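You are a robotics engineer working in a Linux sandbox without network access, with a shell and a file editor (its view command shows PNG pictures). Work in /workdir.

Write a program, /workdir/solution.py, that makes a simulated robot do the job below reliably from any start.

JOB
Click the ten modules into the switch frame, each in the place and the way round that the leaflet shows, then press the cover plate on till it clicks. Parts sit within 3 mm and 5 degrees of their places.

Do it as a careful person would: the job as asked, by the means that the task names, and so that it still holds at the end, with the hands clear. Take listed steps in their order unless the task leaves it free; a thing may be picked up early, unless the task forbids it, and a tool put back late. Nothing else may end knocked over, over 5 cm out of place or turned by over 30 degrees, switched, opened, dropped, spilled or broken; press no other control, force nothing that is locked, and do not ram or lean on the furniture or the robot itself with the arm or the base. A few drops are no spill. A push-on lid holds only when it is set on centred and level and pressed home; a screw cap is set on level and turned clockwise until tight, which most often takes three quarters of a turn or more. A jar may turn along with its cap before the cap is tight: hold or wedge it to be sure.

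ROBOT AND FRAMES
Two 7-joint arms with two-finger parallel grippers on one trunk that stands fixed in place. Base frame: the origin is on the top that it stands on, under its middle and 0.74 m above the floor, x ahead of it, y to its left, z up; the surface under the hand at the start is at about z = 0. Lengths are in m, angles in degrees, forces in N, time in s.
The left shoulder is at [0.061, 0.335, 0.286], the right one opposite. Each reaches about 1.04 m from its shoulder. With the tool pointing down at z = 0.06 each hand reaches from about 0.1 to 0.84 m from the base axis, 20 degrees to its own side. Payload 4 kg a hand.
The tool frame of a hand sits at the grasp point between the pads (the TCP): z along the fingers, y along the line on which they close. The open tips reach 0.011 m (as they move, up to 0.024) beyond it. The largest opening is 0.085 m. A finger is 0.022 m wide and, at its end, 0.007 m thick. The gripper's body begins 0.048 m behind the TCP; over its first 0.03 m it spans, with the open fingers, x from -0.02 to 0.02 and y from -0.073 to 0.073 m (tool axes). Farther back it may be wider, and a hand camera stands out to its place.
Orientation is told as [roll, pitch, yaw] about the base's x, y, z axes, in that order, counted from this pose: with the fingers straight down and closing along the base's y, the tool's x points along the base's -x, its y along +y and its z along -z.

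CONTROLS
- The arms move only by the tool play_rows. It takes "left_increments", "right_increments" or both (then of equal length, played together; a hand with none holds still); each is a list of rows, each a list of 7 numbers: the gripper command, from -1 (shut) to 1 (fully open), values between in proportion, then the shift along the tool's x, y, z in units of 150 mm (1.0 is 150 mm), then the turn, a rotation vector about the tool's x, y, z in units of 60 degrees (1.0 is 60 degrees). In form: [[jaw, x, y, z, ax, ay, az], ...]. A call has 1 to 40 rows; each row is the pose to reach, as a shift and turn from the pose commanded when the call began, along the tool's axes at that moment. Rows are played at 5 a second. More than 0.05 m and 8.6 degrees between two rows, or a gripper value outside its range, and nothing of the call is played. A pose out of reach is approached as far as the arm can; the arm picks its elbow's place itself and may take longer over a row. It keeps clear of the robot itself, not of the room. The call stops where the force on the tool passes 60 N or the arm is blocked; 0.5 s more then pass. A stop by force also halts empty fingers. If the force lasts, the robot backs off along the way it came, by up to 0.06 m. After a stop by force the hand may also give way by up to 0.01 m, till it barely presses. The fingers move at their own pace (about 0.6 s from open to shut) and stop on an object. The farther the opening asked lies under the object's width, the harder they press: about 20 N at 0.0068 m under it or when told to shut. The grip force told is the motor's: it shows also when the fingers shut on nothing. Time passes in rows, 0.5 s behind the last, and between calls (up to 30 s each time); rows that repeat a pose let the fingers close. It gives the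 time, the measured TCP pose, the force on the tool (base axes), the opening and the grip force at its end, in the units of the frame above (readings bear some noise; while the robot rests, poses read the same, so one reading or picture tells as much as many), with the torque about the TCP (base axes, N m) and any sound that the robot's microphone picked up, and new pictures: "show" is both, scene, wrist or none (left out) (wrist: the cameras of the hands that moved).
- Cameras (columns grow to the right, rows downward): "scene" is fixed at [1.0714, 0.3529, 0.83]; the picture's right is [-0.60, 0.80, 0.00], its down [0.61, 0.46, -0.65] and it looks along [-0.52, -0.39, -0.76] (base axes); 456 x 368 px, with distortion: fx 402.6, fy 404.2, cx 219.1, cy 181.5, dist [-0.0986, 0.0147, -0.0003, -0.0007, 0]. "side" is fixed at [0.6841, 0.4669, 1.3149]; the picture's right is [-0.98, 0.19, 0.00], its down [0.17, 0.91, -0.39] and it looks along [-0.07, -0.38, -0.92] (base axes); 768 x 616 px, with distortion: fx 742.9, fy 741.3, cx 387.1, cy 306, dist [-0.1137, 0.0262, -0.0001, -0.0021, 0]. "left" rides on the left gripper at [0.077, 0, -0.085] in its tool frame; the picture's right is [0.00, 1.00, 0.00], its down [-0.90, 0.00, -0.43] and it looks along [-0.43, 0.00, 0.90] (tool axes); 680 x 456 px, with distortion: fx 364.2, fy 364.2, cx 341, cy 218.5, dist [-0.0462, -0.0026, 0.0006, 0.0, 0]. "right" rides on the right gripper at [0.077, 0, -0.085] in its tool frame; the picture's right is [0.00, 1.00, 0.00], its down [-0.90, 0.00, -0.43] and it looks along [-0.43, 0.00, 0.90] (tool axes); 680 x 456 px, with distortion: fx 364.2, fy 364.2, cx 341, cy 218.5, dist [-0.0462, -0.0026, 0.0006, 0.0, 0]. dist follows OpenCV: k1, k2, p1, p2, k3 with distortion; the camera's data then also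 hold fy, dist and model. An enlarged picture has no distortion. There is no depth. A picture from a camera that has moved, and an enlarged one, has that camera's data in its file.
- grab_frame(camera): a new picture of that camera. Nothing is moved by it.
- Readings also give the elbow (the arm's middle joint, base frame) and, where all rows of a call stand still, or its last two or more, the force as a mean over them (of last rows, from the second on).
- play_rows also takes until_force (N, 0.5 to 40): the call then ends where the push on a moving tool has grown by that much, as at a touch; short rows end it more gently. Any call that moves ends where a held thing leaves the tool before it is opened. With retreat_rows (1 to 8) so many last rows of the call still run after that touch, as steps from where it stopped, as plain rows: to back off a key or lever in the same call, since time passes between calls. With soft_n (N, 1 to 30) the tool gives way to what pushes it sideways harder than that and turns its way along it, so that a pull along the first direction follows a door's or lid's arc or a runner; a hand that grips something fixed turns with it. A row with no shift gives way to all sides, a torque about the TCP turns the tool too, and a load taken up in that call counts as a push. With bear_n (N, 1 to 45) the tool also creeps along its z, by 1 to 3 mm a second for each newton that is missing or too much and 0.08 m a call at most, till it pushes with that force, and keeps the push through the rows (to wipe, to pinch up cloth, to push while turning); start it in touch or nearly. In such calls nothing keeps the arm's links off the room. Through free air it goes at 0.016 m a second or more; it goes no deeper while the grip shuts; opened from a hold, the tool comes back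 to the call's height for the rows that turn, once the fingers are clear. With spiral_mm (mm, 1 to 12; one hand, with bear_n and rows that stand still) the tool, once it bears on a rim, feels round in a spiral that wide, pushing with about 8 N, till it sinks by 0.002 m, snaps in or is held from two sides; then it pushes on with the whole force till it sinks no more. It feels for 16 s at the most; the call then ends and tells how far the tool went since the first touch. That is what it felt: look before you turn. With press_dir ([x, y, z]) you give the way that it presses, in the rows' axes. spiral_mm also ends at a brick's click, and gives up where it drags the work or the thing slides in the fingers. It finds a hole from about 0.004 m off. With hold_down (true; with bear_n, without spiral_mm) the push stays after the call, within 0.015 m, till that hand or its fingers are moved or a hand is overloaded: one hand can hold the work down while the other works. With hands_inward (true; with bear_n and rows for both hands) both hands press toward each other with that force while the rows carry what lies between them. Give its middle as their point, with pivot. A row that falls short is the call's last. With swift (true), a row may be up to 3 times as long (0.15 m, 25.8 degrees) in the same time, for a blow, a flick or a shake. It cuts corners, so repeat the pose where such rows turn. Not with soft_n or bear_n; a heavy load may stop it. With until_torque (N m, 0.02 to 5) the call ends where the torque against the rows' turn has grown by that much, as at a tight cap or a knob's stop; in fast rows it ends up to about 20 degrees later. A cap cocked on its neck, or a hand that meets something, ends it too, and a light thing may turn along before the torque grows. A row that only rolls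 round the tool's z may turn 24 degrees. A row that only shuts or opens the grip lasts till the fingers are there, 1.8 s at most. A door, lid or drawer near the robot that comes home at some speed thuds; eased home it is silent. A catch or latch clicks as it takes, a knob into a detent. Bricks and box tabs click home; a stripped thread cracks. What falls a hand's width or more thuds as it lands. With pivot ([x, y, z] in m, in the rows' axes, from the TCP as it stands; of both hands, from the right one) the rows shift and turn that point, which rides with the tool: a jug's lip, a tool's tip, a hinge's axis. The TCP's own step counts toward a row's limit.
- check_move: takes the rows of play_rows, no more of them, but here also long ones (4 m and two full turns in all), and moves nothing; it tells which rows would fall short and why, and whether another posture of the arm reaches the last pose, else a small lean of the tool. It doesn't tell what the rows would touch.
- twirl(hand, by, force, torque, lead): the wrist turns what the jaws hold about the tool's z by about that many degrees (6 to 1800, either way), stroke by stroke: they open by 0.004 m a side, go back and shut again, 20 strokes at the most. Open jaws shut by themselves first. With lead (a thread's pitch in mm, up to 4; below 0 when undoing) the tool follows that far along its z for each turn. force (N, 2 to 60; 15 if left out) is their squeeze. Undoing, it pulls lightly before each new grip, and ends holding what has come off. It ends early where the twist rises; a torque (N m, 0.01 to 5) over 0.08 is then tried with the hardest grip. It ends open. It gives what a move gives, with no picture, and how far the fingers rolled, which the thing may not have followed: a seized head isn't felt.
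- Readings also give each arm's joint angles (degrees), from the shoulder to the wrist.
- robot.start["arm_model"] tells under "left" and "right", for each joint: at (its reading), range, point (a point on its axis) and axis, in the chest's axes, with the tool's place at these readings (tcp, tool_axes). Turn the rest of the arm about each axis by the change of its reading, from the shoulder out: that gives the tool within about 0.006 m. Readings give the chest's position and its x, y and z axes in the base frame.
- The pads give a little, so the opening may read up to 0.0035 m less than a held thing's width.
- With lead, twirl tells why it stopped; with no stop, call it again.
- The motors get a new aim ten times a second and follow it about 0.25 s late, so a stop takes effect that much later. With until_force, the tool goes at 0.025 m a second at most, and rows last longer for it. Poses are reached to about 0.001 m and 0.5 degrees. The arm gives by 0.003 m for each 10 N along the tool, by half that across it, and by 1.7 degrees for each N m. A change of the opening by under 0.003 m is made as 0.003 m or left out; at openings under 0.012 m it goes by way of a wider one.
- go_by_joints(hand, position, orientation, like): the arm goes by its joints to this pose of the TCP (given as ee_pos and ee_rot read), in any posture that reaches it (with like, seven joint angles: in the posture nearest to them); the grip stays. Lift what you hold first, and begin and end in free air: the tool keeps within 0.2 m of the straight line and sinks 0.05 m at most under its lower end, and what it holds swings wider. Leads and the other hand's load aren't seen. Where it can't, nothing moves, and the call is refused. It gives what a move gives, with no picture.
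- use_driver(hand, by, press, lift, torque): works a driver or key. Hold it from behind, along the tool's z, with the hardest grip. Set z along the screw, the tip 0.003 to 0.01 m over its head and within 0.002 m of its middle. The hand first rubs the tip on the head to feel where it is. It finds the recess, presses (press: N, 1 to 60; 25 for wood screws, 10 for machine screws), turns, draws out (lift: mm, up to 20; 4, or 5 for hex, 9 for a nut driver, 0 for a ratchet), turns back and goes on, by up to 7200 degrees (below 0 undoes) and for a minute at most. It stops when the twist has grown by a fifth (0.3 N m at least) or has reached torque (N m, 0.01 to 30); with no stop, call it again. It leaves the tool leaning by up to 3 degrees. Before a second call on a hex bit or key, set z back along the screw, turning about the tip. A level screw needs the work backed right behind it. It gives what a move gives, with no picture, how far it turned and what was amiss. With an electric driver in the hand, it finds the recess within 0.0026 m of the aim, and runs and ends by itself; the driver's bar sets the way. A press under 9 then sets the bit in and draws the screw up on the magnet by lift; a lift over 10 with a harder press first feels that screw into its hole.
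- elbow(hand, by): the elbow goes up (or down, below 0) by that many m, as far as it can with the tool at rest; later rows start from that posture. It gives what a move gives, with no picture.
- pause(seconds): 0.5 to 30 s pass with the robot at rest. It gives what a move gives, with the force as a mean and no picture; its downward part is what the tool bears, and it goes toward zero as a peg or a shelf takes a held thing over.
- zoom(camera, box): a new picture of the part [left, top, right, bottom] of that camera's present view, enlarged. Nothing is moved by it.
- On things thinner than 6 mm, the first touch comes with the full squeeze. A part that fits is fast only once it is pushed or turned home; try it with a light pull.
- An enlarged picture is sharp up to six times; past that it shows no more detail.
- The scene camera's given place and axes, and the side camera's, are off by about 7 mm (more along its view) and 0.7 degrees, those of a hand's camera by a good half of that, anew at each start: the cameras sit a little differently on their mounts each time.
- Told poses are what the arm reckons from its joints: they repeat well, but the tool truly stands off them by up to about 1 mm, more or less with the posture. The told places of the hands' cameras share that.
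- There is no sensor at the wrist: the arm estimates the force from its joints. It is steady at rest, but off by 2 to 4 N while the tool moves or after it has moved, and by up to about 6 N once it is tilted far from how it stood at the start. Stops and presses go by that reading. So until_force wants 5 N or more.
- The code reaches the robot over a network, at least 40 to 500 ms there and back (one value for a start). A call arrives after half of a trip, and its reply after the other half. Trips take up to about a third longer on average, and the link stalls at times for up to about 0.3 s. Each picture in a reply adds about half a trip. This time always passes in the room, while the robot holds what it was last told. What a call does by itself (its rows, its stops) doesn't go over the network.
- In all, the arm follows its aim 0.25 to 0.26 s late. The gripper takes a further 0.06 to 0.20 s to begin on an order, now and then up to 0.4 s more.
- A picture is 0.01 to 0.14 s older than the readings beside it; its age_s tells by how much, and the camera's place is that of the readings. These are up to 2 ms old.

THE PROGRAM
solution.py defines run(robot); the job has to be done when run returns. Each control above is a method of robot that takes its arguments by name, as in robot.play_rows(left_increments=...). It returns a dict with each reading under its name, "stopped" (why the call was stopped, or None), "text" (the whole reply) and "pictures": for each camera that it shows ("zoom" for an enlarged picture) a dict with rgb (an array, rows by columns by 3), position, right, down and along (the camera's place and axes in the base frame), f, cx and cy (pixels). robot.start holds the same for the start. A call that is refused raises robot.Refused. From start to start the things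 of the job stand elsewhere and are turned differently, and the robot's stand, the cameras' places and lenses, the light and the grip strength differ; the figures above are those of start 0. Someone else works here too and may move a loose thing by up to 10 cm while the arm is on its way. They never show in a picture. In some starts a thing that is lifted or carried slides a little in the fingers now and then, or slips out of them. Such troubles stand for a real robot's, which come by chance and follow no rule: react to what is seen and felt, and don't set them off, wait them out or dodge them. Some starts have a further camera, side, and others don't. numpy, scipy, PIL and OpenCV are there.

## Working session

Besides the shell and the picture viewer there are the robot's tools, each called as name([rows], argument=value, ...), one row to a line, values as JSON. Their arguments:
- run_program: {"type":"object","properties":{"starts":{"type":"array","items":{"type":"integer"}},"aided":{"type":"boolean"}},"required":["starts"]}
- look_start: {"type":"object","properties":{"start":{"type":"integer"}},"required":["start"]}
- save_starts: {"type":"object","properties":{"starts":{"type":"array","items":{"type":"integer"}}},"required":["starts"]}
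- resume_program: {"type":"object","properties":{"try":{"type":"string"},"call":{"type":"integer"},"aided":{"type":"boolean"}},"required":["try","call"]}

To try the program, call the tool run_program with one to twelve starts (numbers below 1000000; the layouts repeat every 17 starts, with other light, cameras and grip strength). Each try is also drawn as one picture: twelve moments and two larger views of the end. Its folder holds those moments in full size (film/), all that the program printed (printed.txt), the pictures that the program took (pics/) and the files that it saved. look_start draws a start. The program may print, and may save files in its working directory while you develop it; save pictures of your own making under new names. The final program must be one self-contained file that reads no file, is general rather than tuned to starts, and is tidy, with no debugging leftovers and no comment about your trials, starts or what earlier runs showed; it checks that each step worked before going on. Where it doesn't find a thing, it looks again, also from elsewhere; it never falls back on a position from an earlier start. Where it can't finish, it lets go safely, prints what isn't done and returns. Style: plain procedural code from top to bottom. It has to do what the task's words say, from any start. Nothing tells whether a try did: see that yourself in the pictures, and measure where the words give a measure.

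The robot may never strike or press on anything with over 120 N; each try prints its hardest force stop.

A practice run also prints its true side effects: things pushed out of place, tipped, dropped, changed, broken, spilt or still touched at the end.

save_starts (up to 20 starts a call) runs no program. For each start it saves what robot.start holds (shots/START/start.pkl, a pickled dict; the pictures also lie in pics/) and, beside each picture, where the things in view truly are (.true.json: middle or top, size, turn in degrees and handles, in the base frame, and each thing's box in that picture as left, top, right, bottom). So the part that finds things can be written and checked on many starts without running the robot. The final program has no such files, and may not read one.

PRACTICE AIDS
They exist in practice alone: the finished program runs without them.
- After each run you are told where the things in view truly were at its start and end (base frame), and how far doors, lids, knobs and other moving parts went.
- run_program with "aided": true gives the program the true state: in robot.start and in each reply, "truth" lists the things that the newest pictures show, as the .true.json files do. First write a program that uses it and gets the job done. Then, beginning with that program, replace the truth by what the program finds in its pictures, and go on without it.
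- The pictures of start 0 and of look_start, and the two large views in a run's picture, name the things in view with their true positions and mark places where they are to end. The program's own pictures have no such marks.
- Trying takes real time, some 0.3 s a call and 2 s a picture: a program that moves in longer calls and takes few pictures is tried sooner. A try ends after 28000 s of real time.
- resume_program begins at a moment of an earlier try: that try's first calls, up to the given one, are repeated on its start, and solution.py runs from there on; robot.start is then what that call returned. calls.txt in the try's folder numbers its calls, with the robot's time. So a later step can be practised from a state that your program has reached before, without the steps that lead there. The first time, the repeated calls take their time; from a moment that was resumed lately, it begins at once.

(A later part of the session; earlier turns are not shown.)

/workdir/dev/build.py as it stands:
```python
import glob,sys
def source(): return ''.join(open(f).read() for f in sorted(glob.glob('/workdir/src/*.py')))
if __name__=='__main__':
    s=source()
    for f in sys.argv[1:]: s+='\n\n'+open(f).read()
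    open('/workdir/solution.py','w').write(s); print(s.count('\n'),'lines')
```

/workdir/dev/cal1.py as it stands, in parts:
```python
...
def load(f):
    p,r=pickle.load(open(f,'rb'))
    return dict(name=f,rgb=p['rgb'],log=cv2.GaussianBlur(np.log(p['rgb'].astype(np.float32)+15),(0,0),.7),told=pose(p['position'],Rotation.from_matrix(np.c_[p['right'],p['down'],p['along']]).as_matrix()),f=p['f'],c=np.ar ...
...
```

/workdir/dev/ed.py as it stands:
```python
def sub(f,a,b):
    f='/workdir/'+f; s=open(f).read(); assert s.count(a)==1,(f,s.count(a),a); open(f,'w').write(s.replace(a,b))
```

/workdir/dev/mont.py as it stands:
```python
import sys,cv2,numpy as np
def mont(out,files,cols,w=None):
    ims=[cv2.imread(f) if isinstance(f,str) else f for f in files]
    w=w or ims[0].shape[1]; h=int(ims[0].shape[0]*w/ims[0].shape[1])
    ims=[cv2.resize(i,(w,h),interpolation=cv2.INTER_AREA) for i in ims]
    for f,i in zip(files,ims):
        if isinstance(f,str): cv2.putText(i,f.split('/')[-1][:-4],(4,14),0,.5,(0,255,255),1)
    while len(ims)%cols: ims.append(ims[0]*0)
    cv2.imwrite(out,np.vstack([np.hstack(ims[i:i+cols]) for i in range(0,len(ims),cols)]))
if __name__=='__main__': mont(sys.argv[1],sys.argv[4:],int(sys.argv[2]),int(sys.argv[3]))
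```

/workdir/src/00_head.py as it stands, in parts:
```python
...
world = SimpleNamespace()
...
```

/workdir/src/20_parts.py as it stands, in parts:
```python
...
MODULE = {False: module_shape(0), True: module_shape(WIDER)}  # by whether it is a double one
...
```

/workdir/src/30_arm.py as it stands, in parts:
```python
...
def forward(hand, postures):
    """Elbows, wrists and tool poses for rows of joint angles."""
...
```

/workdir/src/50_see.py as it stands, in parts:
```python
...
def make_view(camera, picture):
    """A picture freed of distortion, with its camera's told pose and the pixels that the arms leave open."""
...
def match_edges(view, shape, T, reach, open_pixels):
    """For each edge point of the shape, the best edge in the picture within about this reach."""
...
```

```bash
cd /workdir && for s in 16 54321 1; do echo == $s; grep -E 'SETBACK|REFUSED|held:|plan_move|cal |^\[[0-9]+ [0-9]+s\] [0-9]|again|play_rows|go_by' runs/009_start$s/log.txt | grep -v '\] SETBACK' | sed 's/None\///; s/judged//' | cut -c1-150 | awk '/again/{if(n++%1==0)print;next}{print}' > /tmp/l$s; done; cat /tmp/l16; grep -v again /tmp/l54321 | grep -v plan_move;  grep -v again /tmp/l1 | grep -v plan_move
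```

```text
== 16
== 54321
== 1
[13 49s] cal left (351.3 241.9 48.4 | 44.9 0.0) [-6.04 -3.49 -5.48] [-0.42  0.01  0.23]
[26 93s] cal right (353.1 242.1 48.3 | 44.9 0.0) [ 0.75 -1.81 -4.11] [ 0.44 -0.25  0.11]
[58 152s] 10 [(array([0.154, 0.57 ]), array([0.23, 0.02, 0.02])), (array([ 0.31 , -0.366]), array([0.038, 0.034, 0.02 ]))]
[58 152s] plan_move side (140.0 122.2 8.8 | -162.3 84.5) right tilt 0 w 0.0446 gap 0.06 cost 4.0 -> side (257.5 48.2 8.9 | -210.0 84.6)
[61 162s] again side (142.5 122.4 9.4 | -162.4 84.5)  [(1.0, 0.72), (1.0, 0.72)]
[67 172s] held: slip [-0.12  0.38 -0.08] [0.  2.6 0.1] score 1.77 gap 0.0444 1
[71 179s] plan_move side (257.4 48.5 8.9 | -210.0 84.6) right tilt -30 w 0.0446 gap 0.06 cost 3.7 -> upright (68.0 196.0 0.0 | 180.0 0.0)
[74 184s] again side (256.8 48.8 9.4 | -209.8 84.5)  [(1.0, 0.77), (1.0, 0.77)]
[81 200s] held: slip [-0.07 -0.16 -1.03] [-0.   0.3 -0. ] score 1.86 gap 0.0444 1
[86 207s] again upright (68.4 196.6 0.0 | -179.8 0.1)  [(0.98, 0.8), (0.98, 0.8)]
[86 207s] plan_move side (195.9 146.5 8.9 | -41.4 84.6) right tilt 50 w 0.0446 gap 0.06 cost 4.5 -> upright (264.0 -12.0 0.0 | -30.0 0.0)
[91 216s] look_again SETBACK a module is not where it was
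[93 220s] plan_move side (345.4 63.5 9.0 | -210.9 84.6) right tilt 0 w 0.033 gap 0.048 cost 5.0 -> side (281.5 32.2 8.9 | -210.0 84.6)
[98 234s] again side (347.8 63.2 9.2 | -211.2 84.6)  [(0.47, 0.78), (0.47, 0.78), (0.94, 0.74), (0.94, 0.74)]
[104 243s] held: slip [ 0.08  0.27 -0.77] [ 0.1  0.  -0.5] score 1.96 gap 0.0343 1
[108 251s] plan_move side (281.5 32.7 8.9 | -210.0 84.6) right tilt -40 w 0.0446 gap 0.06 cost 3.9 -> upright (268.0 -4.0 0.0 | 180.0 0.0)
[112 259s] again side (281.1 34.1 9.4 | -209.5 84.5)  [(1.0, 0.78), (1.0, 0.78)]
[120 276s] held: slip [-1.49  0.48  1.62] [ 0.  -1.8  0.1] score 1.97 gap 0.0444 1
[125 284s] again upright (269.3 -2.9 0.1 | -177.5 0.0)  [(0.83, 0.8), (0.83, 0.8)]
[125 284s] plan_move side (385.9 1.7 9.0 | -122.1 84.6) right tilt 0 w 0.0446 gap 0.06 cost 5.1 -> side (377.5 -27.8 8.9 | -210.0 84.6)
[129 295s] look_again SETBACK a module is not where it was
[131 299s] plan_move side (377.1 99.1 9.0 | 13.2 84.6) left tilt -40 w 0.0446 gap 0.06 cost 5.2 -> upright (460.0 564.0 0.0 | 150.0 0.0)
[135 312s] again side (377.9 99.8 9.7 | 12.6 84.5)  [(-1.98, 0.51), (-1.94, 0.51), (0.9, 0.8), (0.85, 0.79)]
[139 320s] play_rows stopped in row 4 (left hand): the held thing left the tool; the comman []
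[141 323s] plan_move side (489.6 151.1 9.0 | -43.6 84.6) right tilt 20 w 0.0446 gap 0.06 cost 6.0 -> side (130.5 219.8 8.9 | -30.0 84.6)
[145 337s] again side (492.9 150.9 9.2 | -43.8 84.6)  [(1.0, 0.74), (1.0, 0.74)]
[152 349s] held: slip [-0.21  0.47 -0.49] [-0.  -0.3  0.1] score 2.00 gap 0.0444 1
[154 353s] play_rows stopped in row 6 (right hand): the force on the tool changed by as muc []
[156 356s] plan_move side (131.0 220.0 8.9 | -30.0 84.6) right tilt 50 w 0.0446 gap 0.06 cost 4.8 -> upright (464.0 56.0 0.0 | -30.0 0.0)
[160 363s] again side (131.4 219.3 8.9 | -30.0 84.6)  [(0.99, 0.75), (0.99, 0.75)]
[168 379s] held: slip [ 1.28  0.57 -0.27] [ 0.2 -0.7 -0.2] score 1.97 gap 0.0444 1
[174 390s] again upright (466.2 55.1 0.4 | -30.3 0.0)  [(0.83, 0.79), (1.0, 0.8)]
[176 394s] again upright2 (561.9 200.3 1.0 | 101.2 0.0)  [(1.0, 0.8), (1.0, 0.8)]
[178 402s] again upright2 (71.2 -96.6 0.7 | 145.0 0.0)  [(1.0, 0.8), (1.0, 0.8)]
[178 402s] plan_move side (164.4 27.2 9.0 | -92.5 84.6) right tilt -10 w 0.0446 gap 0.06 cost 4.7 -> side (174.5 55.8 8.9 | -30.0 84.6)
[181 415s] again side (163.3 27.8 9.5 | -92.5 84.6)  [(1.0, 0.79), (0.99, 0.79)]
[187 426s] held: slip [-0.12  0.14 -0.13] [ 0.1  0.2 -0.1] score 1.98 gap 0.0444 1
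[191 433s] plan_move side (174.2 56.1 8.9 | -30.0 84.6) right tilt 40 w 0.0446 gap 0.06 cost 4.8 -> upright (192.0 300.0 0.0 | 90.0 0.0)
[195 441s] again side (175.2 55.0 9.0 | -29.9 84.6)  [(0.97, 0.76), (0.97, 0.76)]
[202 457s] held: slip [ 0.04 -0.19  0.1 ] [-0.  -0.2  0. ] score 1.98 gap 0.0449 1
[209 470s] again upright (193.3 300.2 0.4 | 90.0 0.0)  [(1.0, 0.8), (1.0, 0.8)]
[209 470s] plan_move side (416.4 -213.6 9.0 | -230.2 84.6) right tilt -40 w 0.0446 gap 0.053 cost 7.3 -> upright (144.0 212.0 0.0 | 120.0 0.0)
[213 478s] again side (416.8 -212.7 8.6 | -229.4 84.6)  [(0.99, 0.8), (0.99, 0.8)]
[221 496s] REFUSED go_by_joints was refused: it found no way there; nothing moved
[224 502s] held: slip [-2.05 -0.04  2.03] [-0.1  2.9  0. ] score 2.00 gap 0.0444 1
[229 509s] again upright (145.3 207.0 0.3 | 118.2 0.0)  [(0.5, 0.59), (0.95, 0.8)]
[13 47s] cal left (619.7 24.3 48.4 | -0.3 0.0) [ 0.14 -0.82  3.42] [-0.08 -0.54  0.36]
[24 86s] cal right (619.7 22.2 48.4 | -0.1 0.0) [-0.91  0.33 -6.12] [-0.25 -0.02  0.17]
[56 152s] 10 [(array([ 0.156, -0.378]), array([0.038, 0.036, 0.02 ])), (array([0.654, 0.392]), array([0.25 , 0.012, 0.02 ]))]
[65 176s] held: slip [ 1.58  0.17 -0.56] [ 0.  -0.7 -0.1] score 1.92 gap 0.0449 1
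[81 206s] held: slip [ 1.11  0.06 -0.31] [ 0.  -0.9 -0.1] score 2.00 gap 0.0449 1
[97 238s] held: slip [ 0.89 -0.25 -0.35] [ 0.  -0.9  0. ] score 2.00 gap 0.0444 1
[113 268s] held: slip [ 0.57 -0.03 -0.92] [-0.   0.2  0. ] score 1.93 gap 0.0444 1
[133 308s] REFUSED go_by_joints was refused: it found no way there; nothing moved
[134 311s] REFUSED go_by_joints was refused: it found no way there; nothing moved
[137 315s] held: slip [0.62 0.52 0.34] [ 0.1 -0.4 -0.1] score 1.98 gap 0.0444 1
[152 352s] REFUSED go_by_joints was refused: it found no way there; nothing moved
[152 352s] REFUSED go_by_joints was refused: it found no way there; nothing moved
[152 352s] REFUSED go_by_joints was refused: it found no way there; nothing moved
[152 352s] REFUSED go_by_joints was refused: it found no way there; nothing moved
[152 352s] travel SETBACK the arm found no way
[166 389s] held: slip [-0.09  0.8  -0.28] [ 0.1 -0.  -0.2] score 1.98 gap 0.0444 1
[183 422s] held: slip [1.1  0.78 0.28] [ 0.2 -1.  -0.3] score 1.87 gap 0.0444 1
[204 467s] held: slip [ 1.24  0.6  -1.36] [0.  0.1 0.1] score 1.80 gap 0.0444 1
[220 499s] held: slip [-0.13 -0.24  0.47] [-0.  -0.2  0. ] score 1.99 gap 0.0449 1
[240 540s] held: slip [ 0.23 -0.27  0.79] [ 0.  -0.6 -0. ] score 1.94 gap 0.0449 1
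[13 49s] cal left (620.9 22.3 48.4 | -0.1 0.0) [2.47 0.5  2.  ] [ 0.54  0.29 -0.03]
[24 88s] cal right (618.6 22.5 48.4 | 0.3 0.0) [ 4.03  6.33 -5.98] [0.22 0.06 0.14]
[66 183s] 10 [(array([ 0.158, -0.378]), array([0.038, 0.034, 0.02 ])), (array([0.58 , 0.384]), array([0.008, 0.16 , 0.02 ]))]
[76 207s] held: slip [-0.45 -0.08  0.31] [-0.   1.9 -0. ] score 1.74 gap 0.0444 1
[95 244s] held: slip [-1.05 -0.02 -0.73] [-0.1  5.   0.1] score 2.00 gap 0.0444 1
[113 281s] held: slip [-1.12 -0.03  0.53] [ 0.2 -2.7 -0.2] score 1.77 gap 0.0448 1
[128 310s] held: slip [-0.69 -0.18 -0.78] [ 0.1  0.5 -0.1] score 1.97 gap 0.0444 1
[144 340s] held: slip [-1.04 -0.22  0.1 ] [ 0.2 -1.6 -0.1] score 1.82 gap 0.0444 1
[160 378s] plan_way SETBACK no free way for the arm
[160 378s] travel SETBACK no free way for the arm
[178 425s] REFUSED go_by_joints was refused: it found no way there; nothing moved
[178 425s] REFUSED go_by_joints was refused: it found no way there; nothing moved
[178 425s] REFUSED go_by_joints was refused: it found no way there; nothing moved
[178 425s] REFUSED go_by_joints was refused: it found no way there; nothing moved
[178 425s] travel SETBACK the arm found no way
[179 427s] play_rows None ['heard: thud']
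[191 453s] held: slip [-0.07  0.37 -1.12] [ 0.  -0.3 -0.2] score 1.95 gap 0.0448 1
[193 456s] play_rows stopped in row 3 (right hand): the force on the tool changed by as muc []
```

```bash
cd /workdir && cat > dev/rp.py <<'E'
import sys,pickle,glob,os
from build import source
exec(compile(source(),'src','exec'))
np.set_printoptions(legacy='1.25', suppress=True, linewidth=200)
def calls(run):
    out=[]
    with open(run+'/calls.pk','rb') as f:
        while True:
            try: out.append(pickle.load(f))
            except EOFError: return out
def unpack(r): return dict(r,pictures={c:dict(p,rgb=cv2.imdecode(p['rgb'],1)) for c,p in r['pictures'].items()})
def good(run): return [c for c in calls(run) if not isinstance(c[2],str)]
def state(run,n):
    f=[w for w in sorted(glob.glob(run+'/w*.pk')) if int(os.path.basename(w)[1:].split('_')[0])<=n] or sorted(glob.glob(run+'/w*.pk'))[:1]
    vars(world).update(pickle.load(open(f[-1],'rb')))
def view_at(C,n):
    name,a,r=C[n]; r=unpack(r); world.now=dict(r); return make_view(a['camera'],r['pictures']['zoom' if name=='zoom' else a['camera']])
def draw(view,items=()):
    im = np.uint8(np.clip(view.rgb[:, :, ::-1] * (110 / np.median(view.rgb.max(2))) ** .7, 0, 255)); im[view.open == 0] //= 2
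    for shape,T in items:
        m=match_edges(view,shape,T,.0005,view.open)
        for u,v,w in zip(m.pixels,m.visible,m.weights):
            if v: cv2.circle(im,u.round().astype(int).tolist(),1,(0,255,0) if w>.25 else (0,0,255),-1)
    return im
E
cat > /tmp/q.py <<'E'
import sys; sys.path.insert(0,'dev')
from rp import *
for s in (16,54321,1):
    run=f'runs/009_start{s}'; C=calls(run); state(run,100); now=None
    for name,a,r in C:
        if name=='go_by_joints':
            h=a['hand']; q0=np.array(now[h+'_joint angles']); q1=np.array(a['like'])
            tr=forward(h,np.linspace(q0,q1,40))[2][:,:3,3]; dev=np.linalg.norm(tr-np.linspace(tr[0],tr[-1],40),axis=1).max(); sink=min(tr[0,2],tr[-1,2])-tr[:,2].min()
            if isinstance(r,str): print(s,h,'REF',q0.round(),q1.round(),tr[0].round(2),tr[-1].round(2),'dev %.2f sink %.3f'%(dev,sink))
            else:
                dq=np.abs(np.array(r[h+'_joint angles'])-q1).max(); rate=np.abs(q1-q0).max()/(r['t']-now['t'])
                if dq>6 or dev>.14 or (np.abs(q1-q0).max()>60 and rate<12): print(s,h,'ok ',q0.round(),q1.round(),np.round(r[h+'_joint angles']),'dev %.2f sink %.3f rate %.0f'%(dev,sink,rate))
        if not isinstance(r,str): now=r
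E
python3 /tmp/q.py; cat > /tmp/q2.py <<'E'
import sys; sys.path.insert(0,'dev')
from rp import *
from mont import mont
run='runs/009_start16'; C=good(run); state(run,91)
ims=[draw(view_at(C,91),[(MODULE[False],m.pose) for m in world.modules[1:2]])]
ims+=[cv2.imread(f) for f in sorted(glob.glob(run+'/v*held.jpg'))[:5]+sorted(glob.glob('runs/009_start54321/v*again.jpg'))[:6]]
mont('view/a.png',ims,4,420)
E
python3 /tmp/q2.py
```

```text
16 right ok  [ -2.  22. -40.  91.  15.  72. 139.] [ 70. -14.  32. 104.   7.  88. 139.] [ 68. -15.  31. 104.   7.  88. 140.] dev 0.02 sink 0.000 rate 7Traceback (most recent call last):
  File "/tmp/q.py", line 7, in <module>
    h=a['hand']; q0=np.array(now[h+'_joint angles']); q1=np.array(a['like'])
                             ~~~^^^^^^^^^^^^^^^^^^^
KeyError: 'left_joint angles'
Traceback (most recent call last):
  File "/tmp/q2.py", line 5, in <module>
    ims=[draw(view_at(C,91),[(MODULE[False],m.pose) for m in world.modules[1:2]])]
              ~~~~~~~^^^^^^
  File "/workdir/dev/rp.py", line 17, in view_at
    name,a,r=C[n]; r=unpack(r); world.now=dict(r); return make_view(a['camera'],r['pictures']['zoom' if name=='zoom' else a['camera']])
                                                          ~~~~~~~~~^^^^^^^^^^^^^^^^^^^^^^^^^^^^^^^^^^^^^^^^^^^^^^^^^^^^^^^^^^^^^^^^^^^^
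  File "src", line 515, in make_view
  File "src", line 410, in tool
KeyError: 'left_ee_rot'
```

View /workdir/view/a.png

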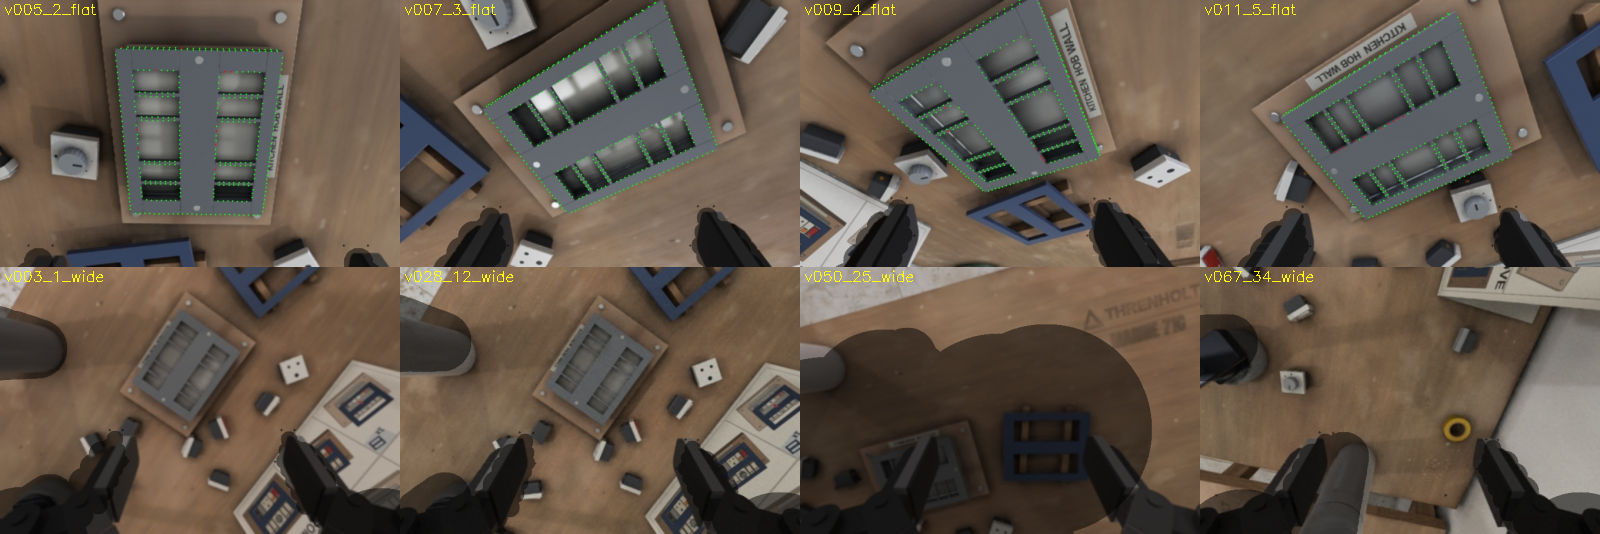

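```bash
cd /workdir && python3 - <<'E'
import sys; sys.path.insert(0,'dev')
from ed import sub
sub('dev/rp.py','''            try: out.append(pickle.load(f))
''','''            try:
                n,a,r=pickle.load(f)
                if not isinstance(r,str): r=now=dict(now,**r)
                out.append((n,a,r))
''')
sub('dev/rp.py','    out=[]\n','    out=[]; now={}\n')
E
python3 /tmp/q.py; python3 /tmp/q2.py; ls -la view/a.png
```

```text
16 right ok  [ -2.  22. -40.  91.  15.  72. 139.] [ 70. -14.  32. 104.   7.  88. 139.] [ 68. -15.  31. 104.   7.  88. 140.] dev 0.02 sink 0.000 rate 7
16 left ok  [  55.   10.   20.   92.   14.   87. -117.] [  64.    5.   49.  104.   -1.   78. -148.] [  57.    3.   41.  105.    1.   78. -149.] dev 0.00 sink 0.000 rate 7
16 left ok  [ 40.  12.  18. 118.   3.  53.  64.] [ 79.   5.  51. 135.  12.  34. 119.] [ 71.   3.  42. 136.  16.  34. 115.] dev 0.00 sink 0.000 rate 13
16 left ok  [  8.  57. -16.  66.  -8.  92. -32.] [ -9. -12.  13. 104.   3.  88. -32.] [ -9. -12.  13. 104.   3.  88. -31.] dev 0.08 sink 0.000 rate 9
16 right REF [ 69.  24.  22. 114.  49.  11.   7.] [ 65.  40.   8. 117.  86. -42. -35.] [0.47 0.06 0.21] [0.15 0.2  0.1 ] dev 0.07 sink 0.000
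54321 right ok  [-26.  12. -52.  95.  10.  77. 152.] [ 42. -12.  13. 104.   3.  88. 152.] [ 41. -12.  12. 104.   2.  88. 152.] dev 0.01 sink 0.000 rate 7
54321 left ok  [ 19.  38.  -6.  48. -11.  84.  56.] [ 23.  35. -23.  62.  18.  80. 134.] [ 23.  36. -23.  62.  19.  80. 134.] dev 0.01 sink 0.000 rate 11
54321 right REF [  38.   34.   22.   90.  -31.   43. -140.] [  22.   34.   -9.  117.  -83.  -21. -120.] [ 0.59 -0.05  0.18] [ 0.58 -0.14  0.11] dev 0.08 sink 0.000
54321 right REF [  35.   29.    0.  102.  -58.   14. -139.] [  22.   34.   -9.  117.  -83.  -21. -120.] [0.55 0.09 0.22] [ 0.58 -0.14  0.11] dev 0.03 sink 0.000
54321 left REF [ 78.  40.  10. 115. -90. -25.  42.] [ 32.  30.  -6. 110. -60.  19.  -3.] [ 0.38 -0.11  0.09] [ 0.45 -0.08  0.16] dev 0.03 sink 0.001
54321 left REF [ 78.  40.  10. 115. -90. -25.  42.] [ 39.  32.   2. 111. -62.  33.  -5.] [ 0.38 -0.11  0.09] [ 0.37 -0.09  0.13] dev 0.04 sink 0.007
54321 left REF [ 78.  40.  10. 115. -90. -25.  42.] [ 28.  28.  -3. 108. -58.  42. -21.] [ 0.38 -0.11  0.09] [ 0.4  -0.08  0.2 ] dev 0.05 sink 0.002
54321 left REF [ 78.  40.  10. 115. -90. -25.  42.] [ 26.  42. -16. 102. -62.  35. -20.] [ 0.38 -0.11  0.09] [ 0.38 -0.16  0.13] dev 0.06 sink 0.029
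1 right ok  [-47.  14. -75.  96.  14.  80. 151.] [  9. -12. -13. 104.  -3.  88. 151.] [ 10. -11. -11. 103.  -2.  88. 151.] dev 0.02 sink 0.003 rate 7
1 right ok  [21. 33. -9. 58. -6. 74. 34.] [ 22.  53. -18.  52.  44.  62. 113.] [ 22.  53. -16.  52.  43.  61. 113.] dev 0.02 sink 0.000 rate 11
1 right ok  [ -6. -16. -10. 121.   1.  80.  36.] [-47.  -4. -53. 112.  12.  58. -51.] [-41.  -2. -48. 111.  14.  58. -53.] dev 0.01 sink 0.000 rate 13
1 left ok  [-11. -11.  11.  93.   2.  98. -10.] [21. 60. -6. 44.  7. 58. -5.] [21. 60. -6. 43.  7. 59. -5.] dev 0.14 sink 0.000 rate 17
1 right ok  [ 10. -11. -12. 103.  -2.  88. -50.] [  9.  20.  -9. 110.  79.  -6. -19.] [  8.  21. -10. 110.  78.  -6. -18.] dev 0.16 sink 0.000 rate 16
1 right REF [ 54.  29.  11. 115. 100.  -9.  24.] [ 92.  40.   8. 102.  31.  58.  43.] [0.44 0.09 0.15] [0.24 0.05 0.1 ] dev 0.09 sink 0.000
1 right REF [ 54.  29.  11. 115. 100.  -9.  24.] [ 76.  29.  15. 105.  62.  29.  30.] [0.44 0.09 0.15] [0.45 0.12 0.22] dev 0.03 sink 0.000
1 right REF [ 54.  29.  11. 115. 100.  -9.  24.] [ 85.  35.  14. 110.  51.  39.  49.] [0.44 0.09 0.15] [0.35 0.07 0.13] dev 0.05 sink 0.000
1 right REF [ 54.  29.  11. 115. 100.  -9.  24.] [ 77.  37.  12. 101.  48.  41.  46.] [0.44 0.09 0.15] [0.41 0.08 0.15] dev 0.05 sink 0.000
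-rw-r--r-- 1 agent agent 1319130 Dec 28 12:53 view/a.png
```

View /workdir/view/a.png

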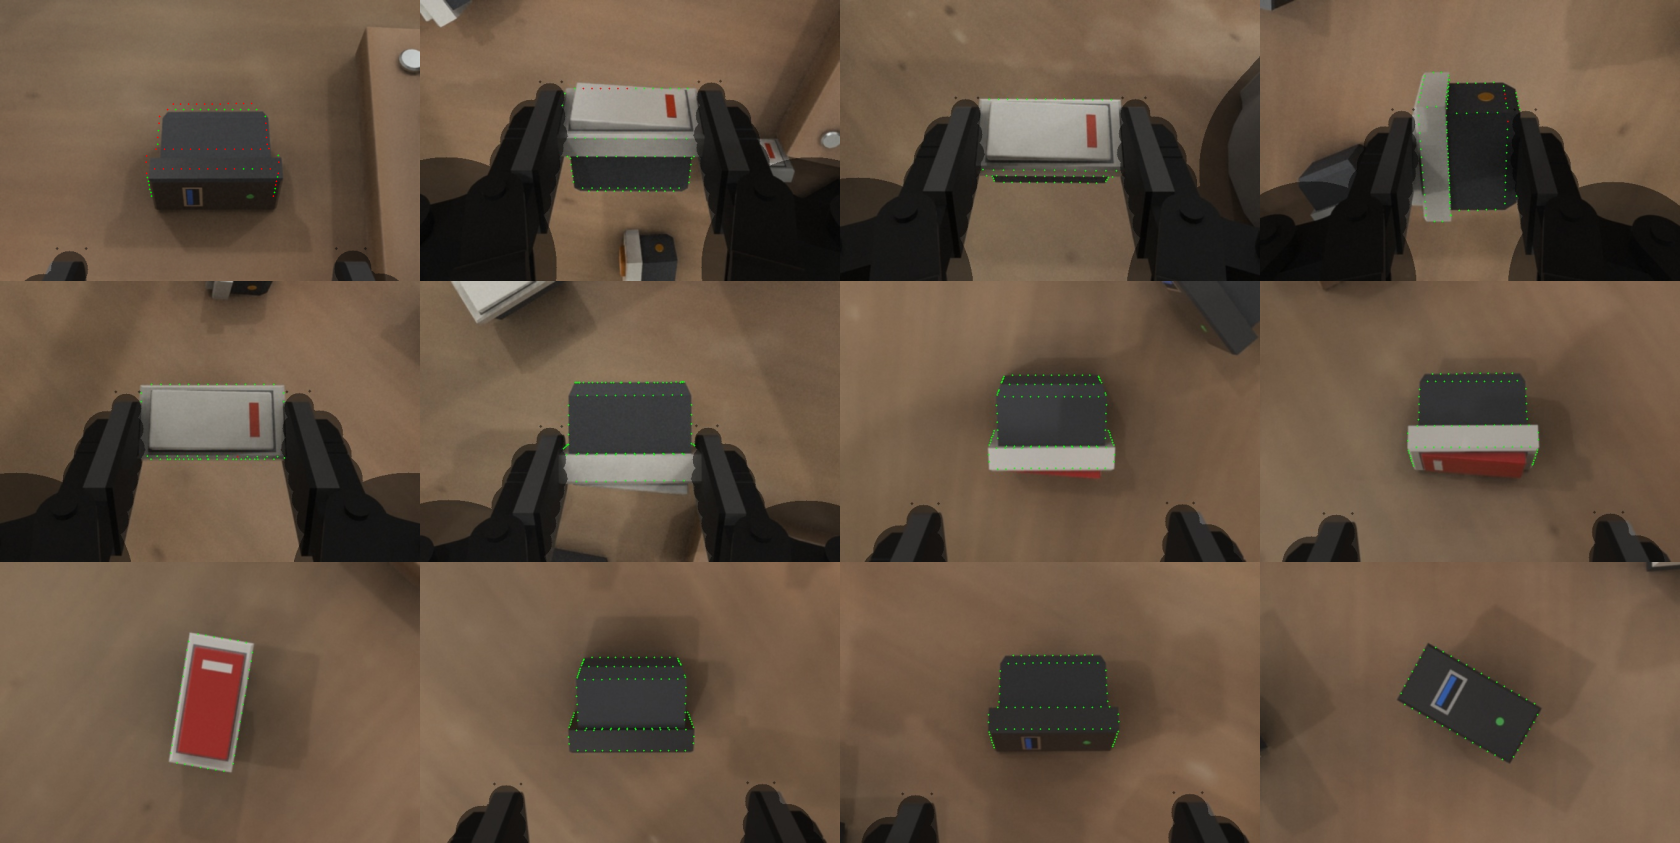

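```bash
cd /workdir && wc -l src/*.py dev/*.py && cat src/00_head.py src/10_geom.py src/20_parts.py
```

```text
   32 src/00_head.py
   88 src/10_geom.py
   47 src/20_parts.py
  223 src/30_arm.py
  109 src/40_move.py
  211 src/50_see.py
  108 src/60_find.py
  222 src/62_survey.py
  234 src/70_handle.py
   19 src/90_run.py
    6 dev/build.py
   58 dev/cal1.py
   18 dev/cal2.py
   14 dev/col.py
    2 dev/ed.py
   10 dev/kin0.py
   20 dev/leaf.py
   68 dev/log.py
   10 dev/mont.py
   20 dev/prof.py
   19 dev/rect.py
   27 dev/rp.py
   14 dev/t_map.py
   17 dev/tr.py
   18 dev/x1.py
   33 dev/xkin.py
   42 dev/xlib.py
 1689 total
"""Clicks ten modules into a switch frame as its leaflet shows, then presses the cover plate on.

Lengths are in m unless marked mm, angles in degrees. A pose is a 4 x 4 matrix in the base frame.
"""
from itertools import product
from types import SimpleNamespace

import cv2
import numpy as np
from numpy.lib.stride_tricks import sliding_window_view
from scipy.optimize import least_squares
from scipy.spatial import ConvexHull
from scipy.spatial.transform import Rotation

MM = 0.001
X, Y, Z = np.eye(3)
HANDS = ("left", "right")
DOWN = np.diag([-1.0, 1.0, -1.0])  # the tool's axes at zero roll, pitch and yaw
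FULL_OPENING = 0.0852

# The leaflet, with the frame's label toward the reader: the top row, then the bottom row, left to right.
LEAFLET_ROWS = (("light switch", "light switch", "fan regulator", "light switch", "light switch"),
                ("power switch", "indicator", "socket", "blank", "charger"))

# All that is known of the robot and the room; run() fills it.
world = SimpleNamespace()


class Setback(Exception):
    """A step did not work out."""


# ---------------------------------------------------------------- poses

def turn(axis, degrees):
    """Rotation matrix about an axis."""
    axis = np.asarray(axis, float)
    return Rotation.from_rotvec(axis / np.linalg.norm(axis) * np.radians(degrees)).as_matrix()


def pose(position=(0, 0, 0), axes=np.eye(3)):
    result = np.eye(4)
    result[:3, :3], result[:3, 3] = axes, position
    return result


def flat_pose(x, y, z, yaw):
    return pose((x, y, z), turn(Z, yaw))


def apply(T, points):
    return np.asarray(points) @ T[:3, :3].T + T[:3, 3]


def shifted(T, shift):
    return pose(T[:3, 3] + shift, T[:3, :3])


def nudged(T, step):
    """T shifted by step[:3] and turned about its own origin by the rotation vector step[3:]."""
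    return pose(T[:3, 3] + step[:3], Rotation.from_rotvec(step[3:]).as_matrix() @ T[:3, :3])


def apart(A, B):
    """Distance and angle between two poses."""
    angle = Rotation.from_matrix(A[:3, :3].T @ B[:3, :3]).magnitude()
    return np.linalg.norm(A[:3, 3] - B[:3, 3]), np.degrees(angle)


def heading(direction):
    return np.degrees(np.arctan2(direction[1], direction[0]))


def grid(*ranges):
    return np.stack(np.meshgrid(*ranges, indexing="ij"), -1).reshape(-1, len(ranges))


# ---------------------------------------------------------------- shapes

def ring(z, half_x, half_y, x=0, y=0):
    """Corners in m of a level rectangle given in mm."""
    return np.array([[x + a * half_x, y + b * half_y, z] for a, b in ((1, 1), (-1, 1), (-1, -1), (1, -1))]) * MM


def outline(corners):
    return list(zip(corners, np.roll(corners, -1, 0)))


def loft_edges(rings):
    edges = [edge for corners in rings for edge in outline(corners)]
    return edges + [edge for low, high in zip(rings, rings[1:]) for edge in zip(low, high)]


def make_shape(edges, solids, spacing):
    """A shape is a set of points along its edges, and the convex solids that can hide them."""
    points, tangents = [], []
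    for a, b in edges:
        length = np.linalg.norm(b - a)
        count = int(length / spacing)
        for k in range(count if count > 1 else 0):
            points.append(a + (b - a) * (k + 1) / (count + 1))
            tangents.append((b - a) / length)
    corners = [np.vstack(solid) for solid in solids]
    planes = [np.unique(ConvexHull(c).equations.round(6), axis=0) for c in corners]
    return {"points": np.array(points), "tangents": np.array(tangents), "corners": corners, "planes": planes}


def hidden(points, eye, shape, T):
    """Which points the shape, standing at T, hides from the eye."""
    back = np.linalg.inv(T)
    eye = apply(back, eye)
    rays = apply(back, points) - eye
    result = np.zeros(len(points), bool)
    for planes in shape["planes"]:
        rate = rays @ planes[:, :3].T
        cross = -(planes[:, :3] @ eye + planes[:, 3] + 0.1 * MM) / np.where(np.abs(rate) < 1e-9, 1e-9, rate)
        enter = np.where(rate <= -1e-9, cross, 0).max(1)
        leave = np.where(rate > -1e-9, cross, 1).min(1)
        result |= enter < np.minimum(leave, 1)
    return result


# ---------------------------------------------------------------- the parts

# A module's origin is the middle of its back, z points to its face and y to the top of its face.
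FLANGE_LOW, FLANGE_HIGH, FLANGE_LENGTH = 22 * MM, 31 * MM, 44.6 * MM
WIDER = 11.25  # mm on either side, for a double module


def module_shape(wider):
    body = [ring(0, 7.7 + wider, 17.4), ring(4, 9.3 + wider, 19), ring(22, 9.3 + wider, 19)]
    flange = [ring(22, 11 + wider, 22.3), ring(30, 11 + wider, 22.3), ring(31, 10 + wider, 21.3)]
    return make_shape(loft_edges(body[1:]) + outline(body[0]) + loft_edges(flange[:2]), [body, flange], 3 * MM)


MODULE = {False: module_shape(0), True: module_shape(WIDER)}  # by whether it is a double one

# The frame's origin is the middle of its top, y points away from its label.
FRAME_HEIGHT, BOARD_HEIGHT = 48.4 * MM, 12 * MM
ROW_Y, SLOT_X = (36, -36), (-56.25, -33.75, 0, 33.75, 56.25)  # mm
PLATE = [ring(0, 83, 68), ring(-5, 83, 68)]
OPENINGS = [ring(0, 9.7 if x else 21, 19.4, x, y) for y in ROW_Y for x in SLOT_X]
FRAME = make_shape([edge for corners in PLATE + OPENINGS for edge in outline(corners)], [PLATE], 5 * MM)

# The cover's origin is the middle of its top.
COVER_THICKNESS, COVER_REST_HEIGHT, COVER_BAR = 8 * MM, 18 * MM, 26.2 * MM
SLAB = [ring(0, 89, 74), ring(-8, 89, 74)]
WINDOWS = [ring(0, 68, 22.9, 0, y) for y in ROW_Y]
COVER = make_shape([edge for corners in SLAB + WINDOWS for edge in outline(corners)], [SLAB], 5 * MM)

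# The leaflet's origin is the middle of its front foot, y points to its back.
LEAFLET_WIDTH, LEAFLET_DEPTH, LEAFLET_HEIGHT, LEAFLET_LEAN = 0.42, 0.193, 0.265, 25


def rest_poses():
    """The ways in which a module can lie, with its lowest point at z = 0 and its middle over the origin."""
    ways = {"upright": np.eye(3), "side": turn(Y, 84.6), "end": turn(X, 79.6), "face": turn(Y, 180)}
    poses = {}
    for double, shape in MODULE.items():
        for way, axes in ways.items():
            corners = np.vstack(shape["corners"]) @ axes.T
            low, high = corners.min(0), corners.max(0)
            poses[double, way] = pose(-np.append((low + high)[:2] / 2, low[2]), axes)
    return poses


REST = rest_poses()
```

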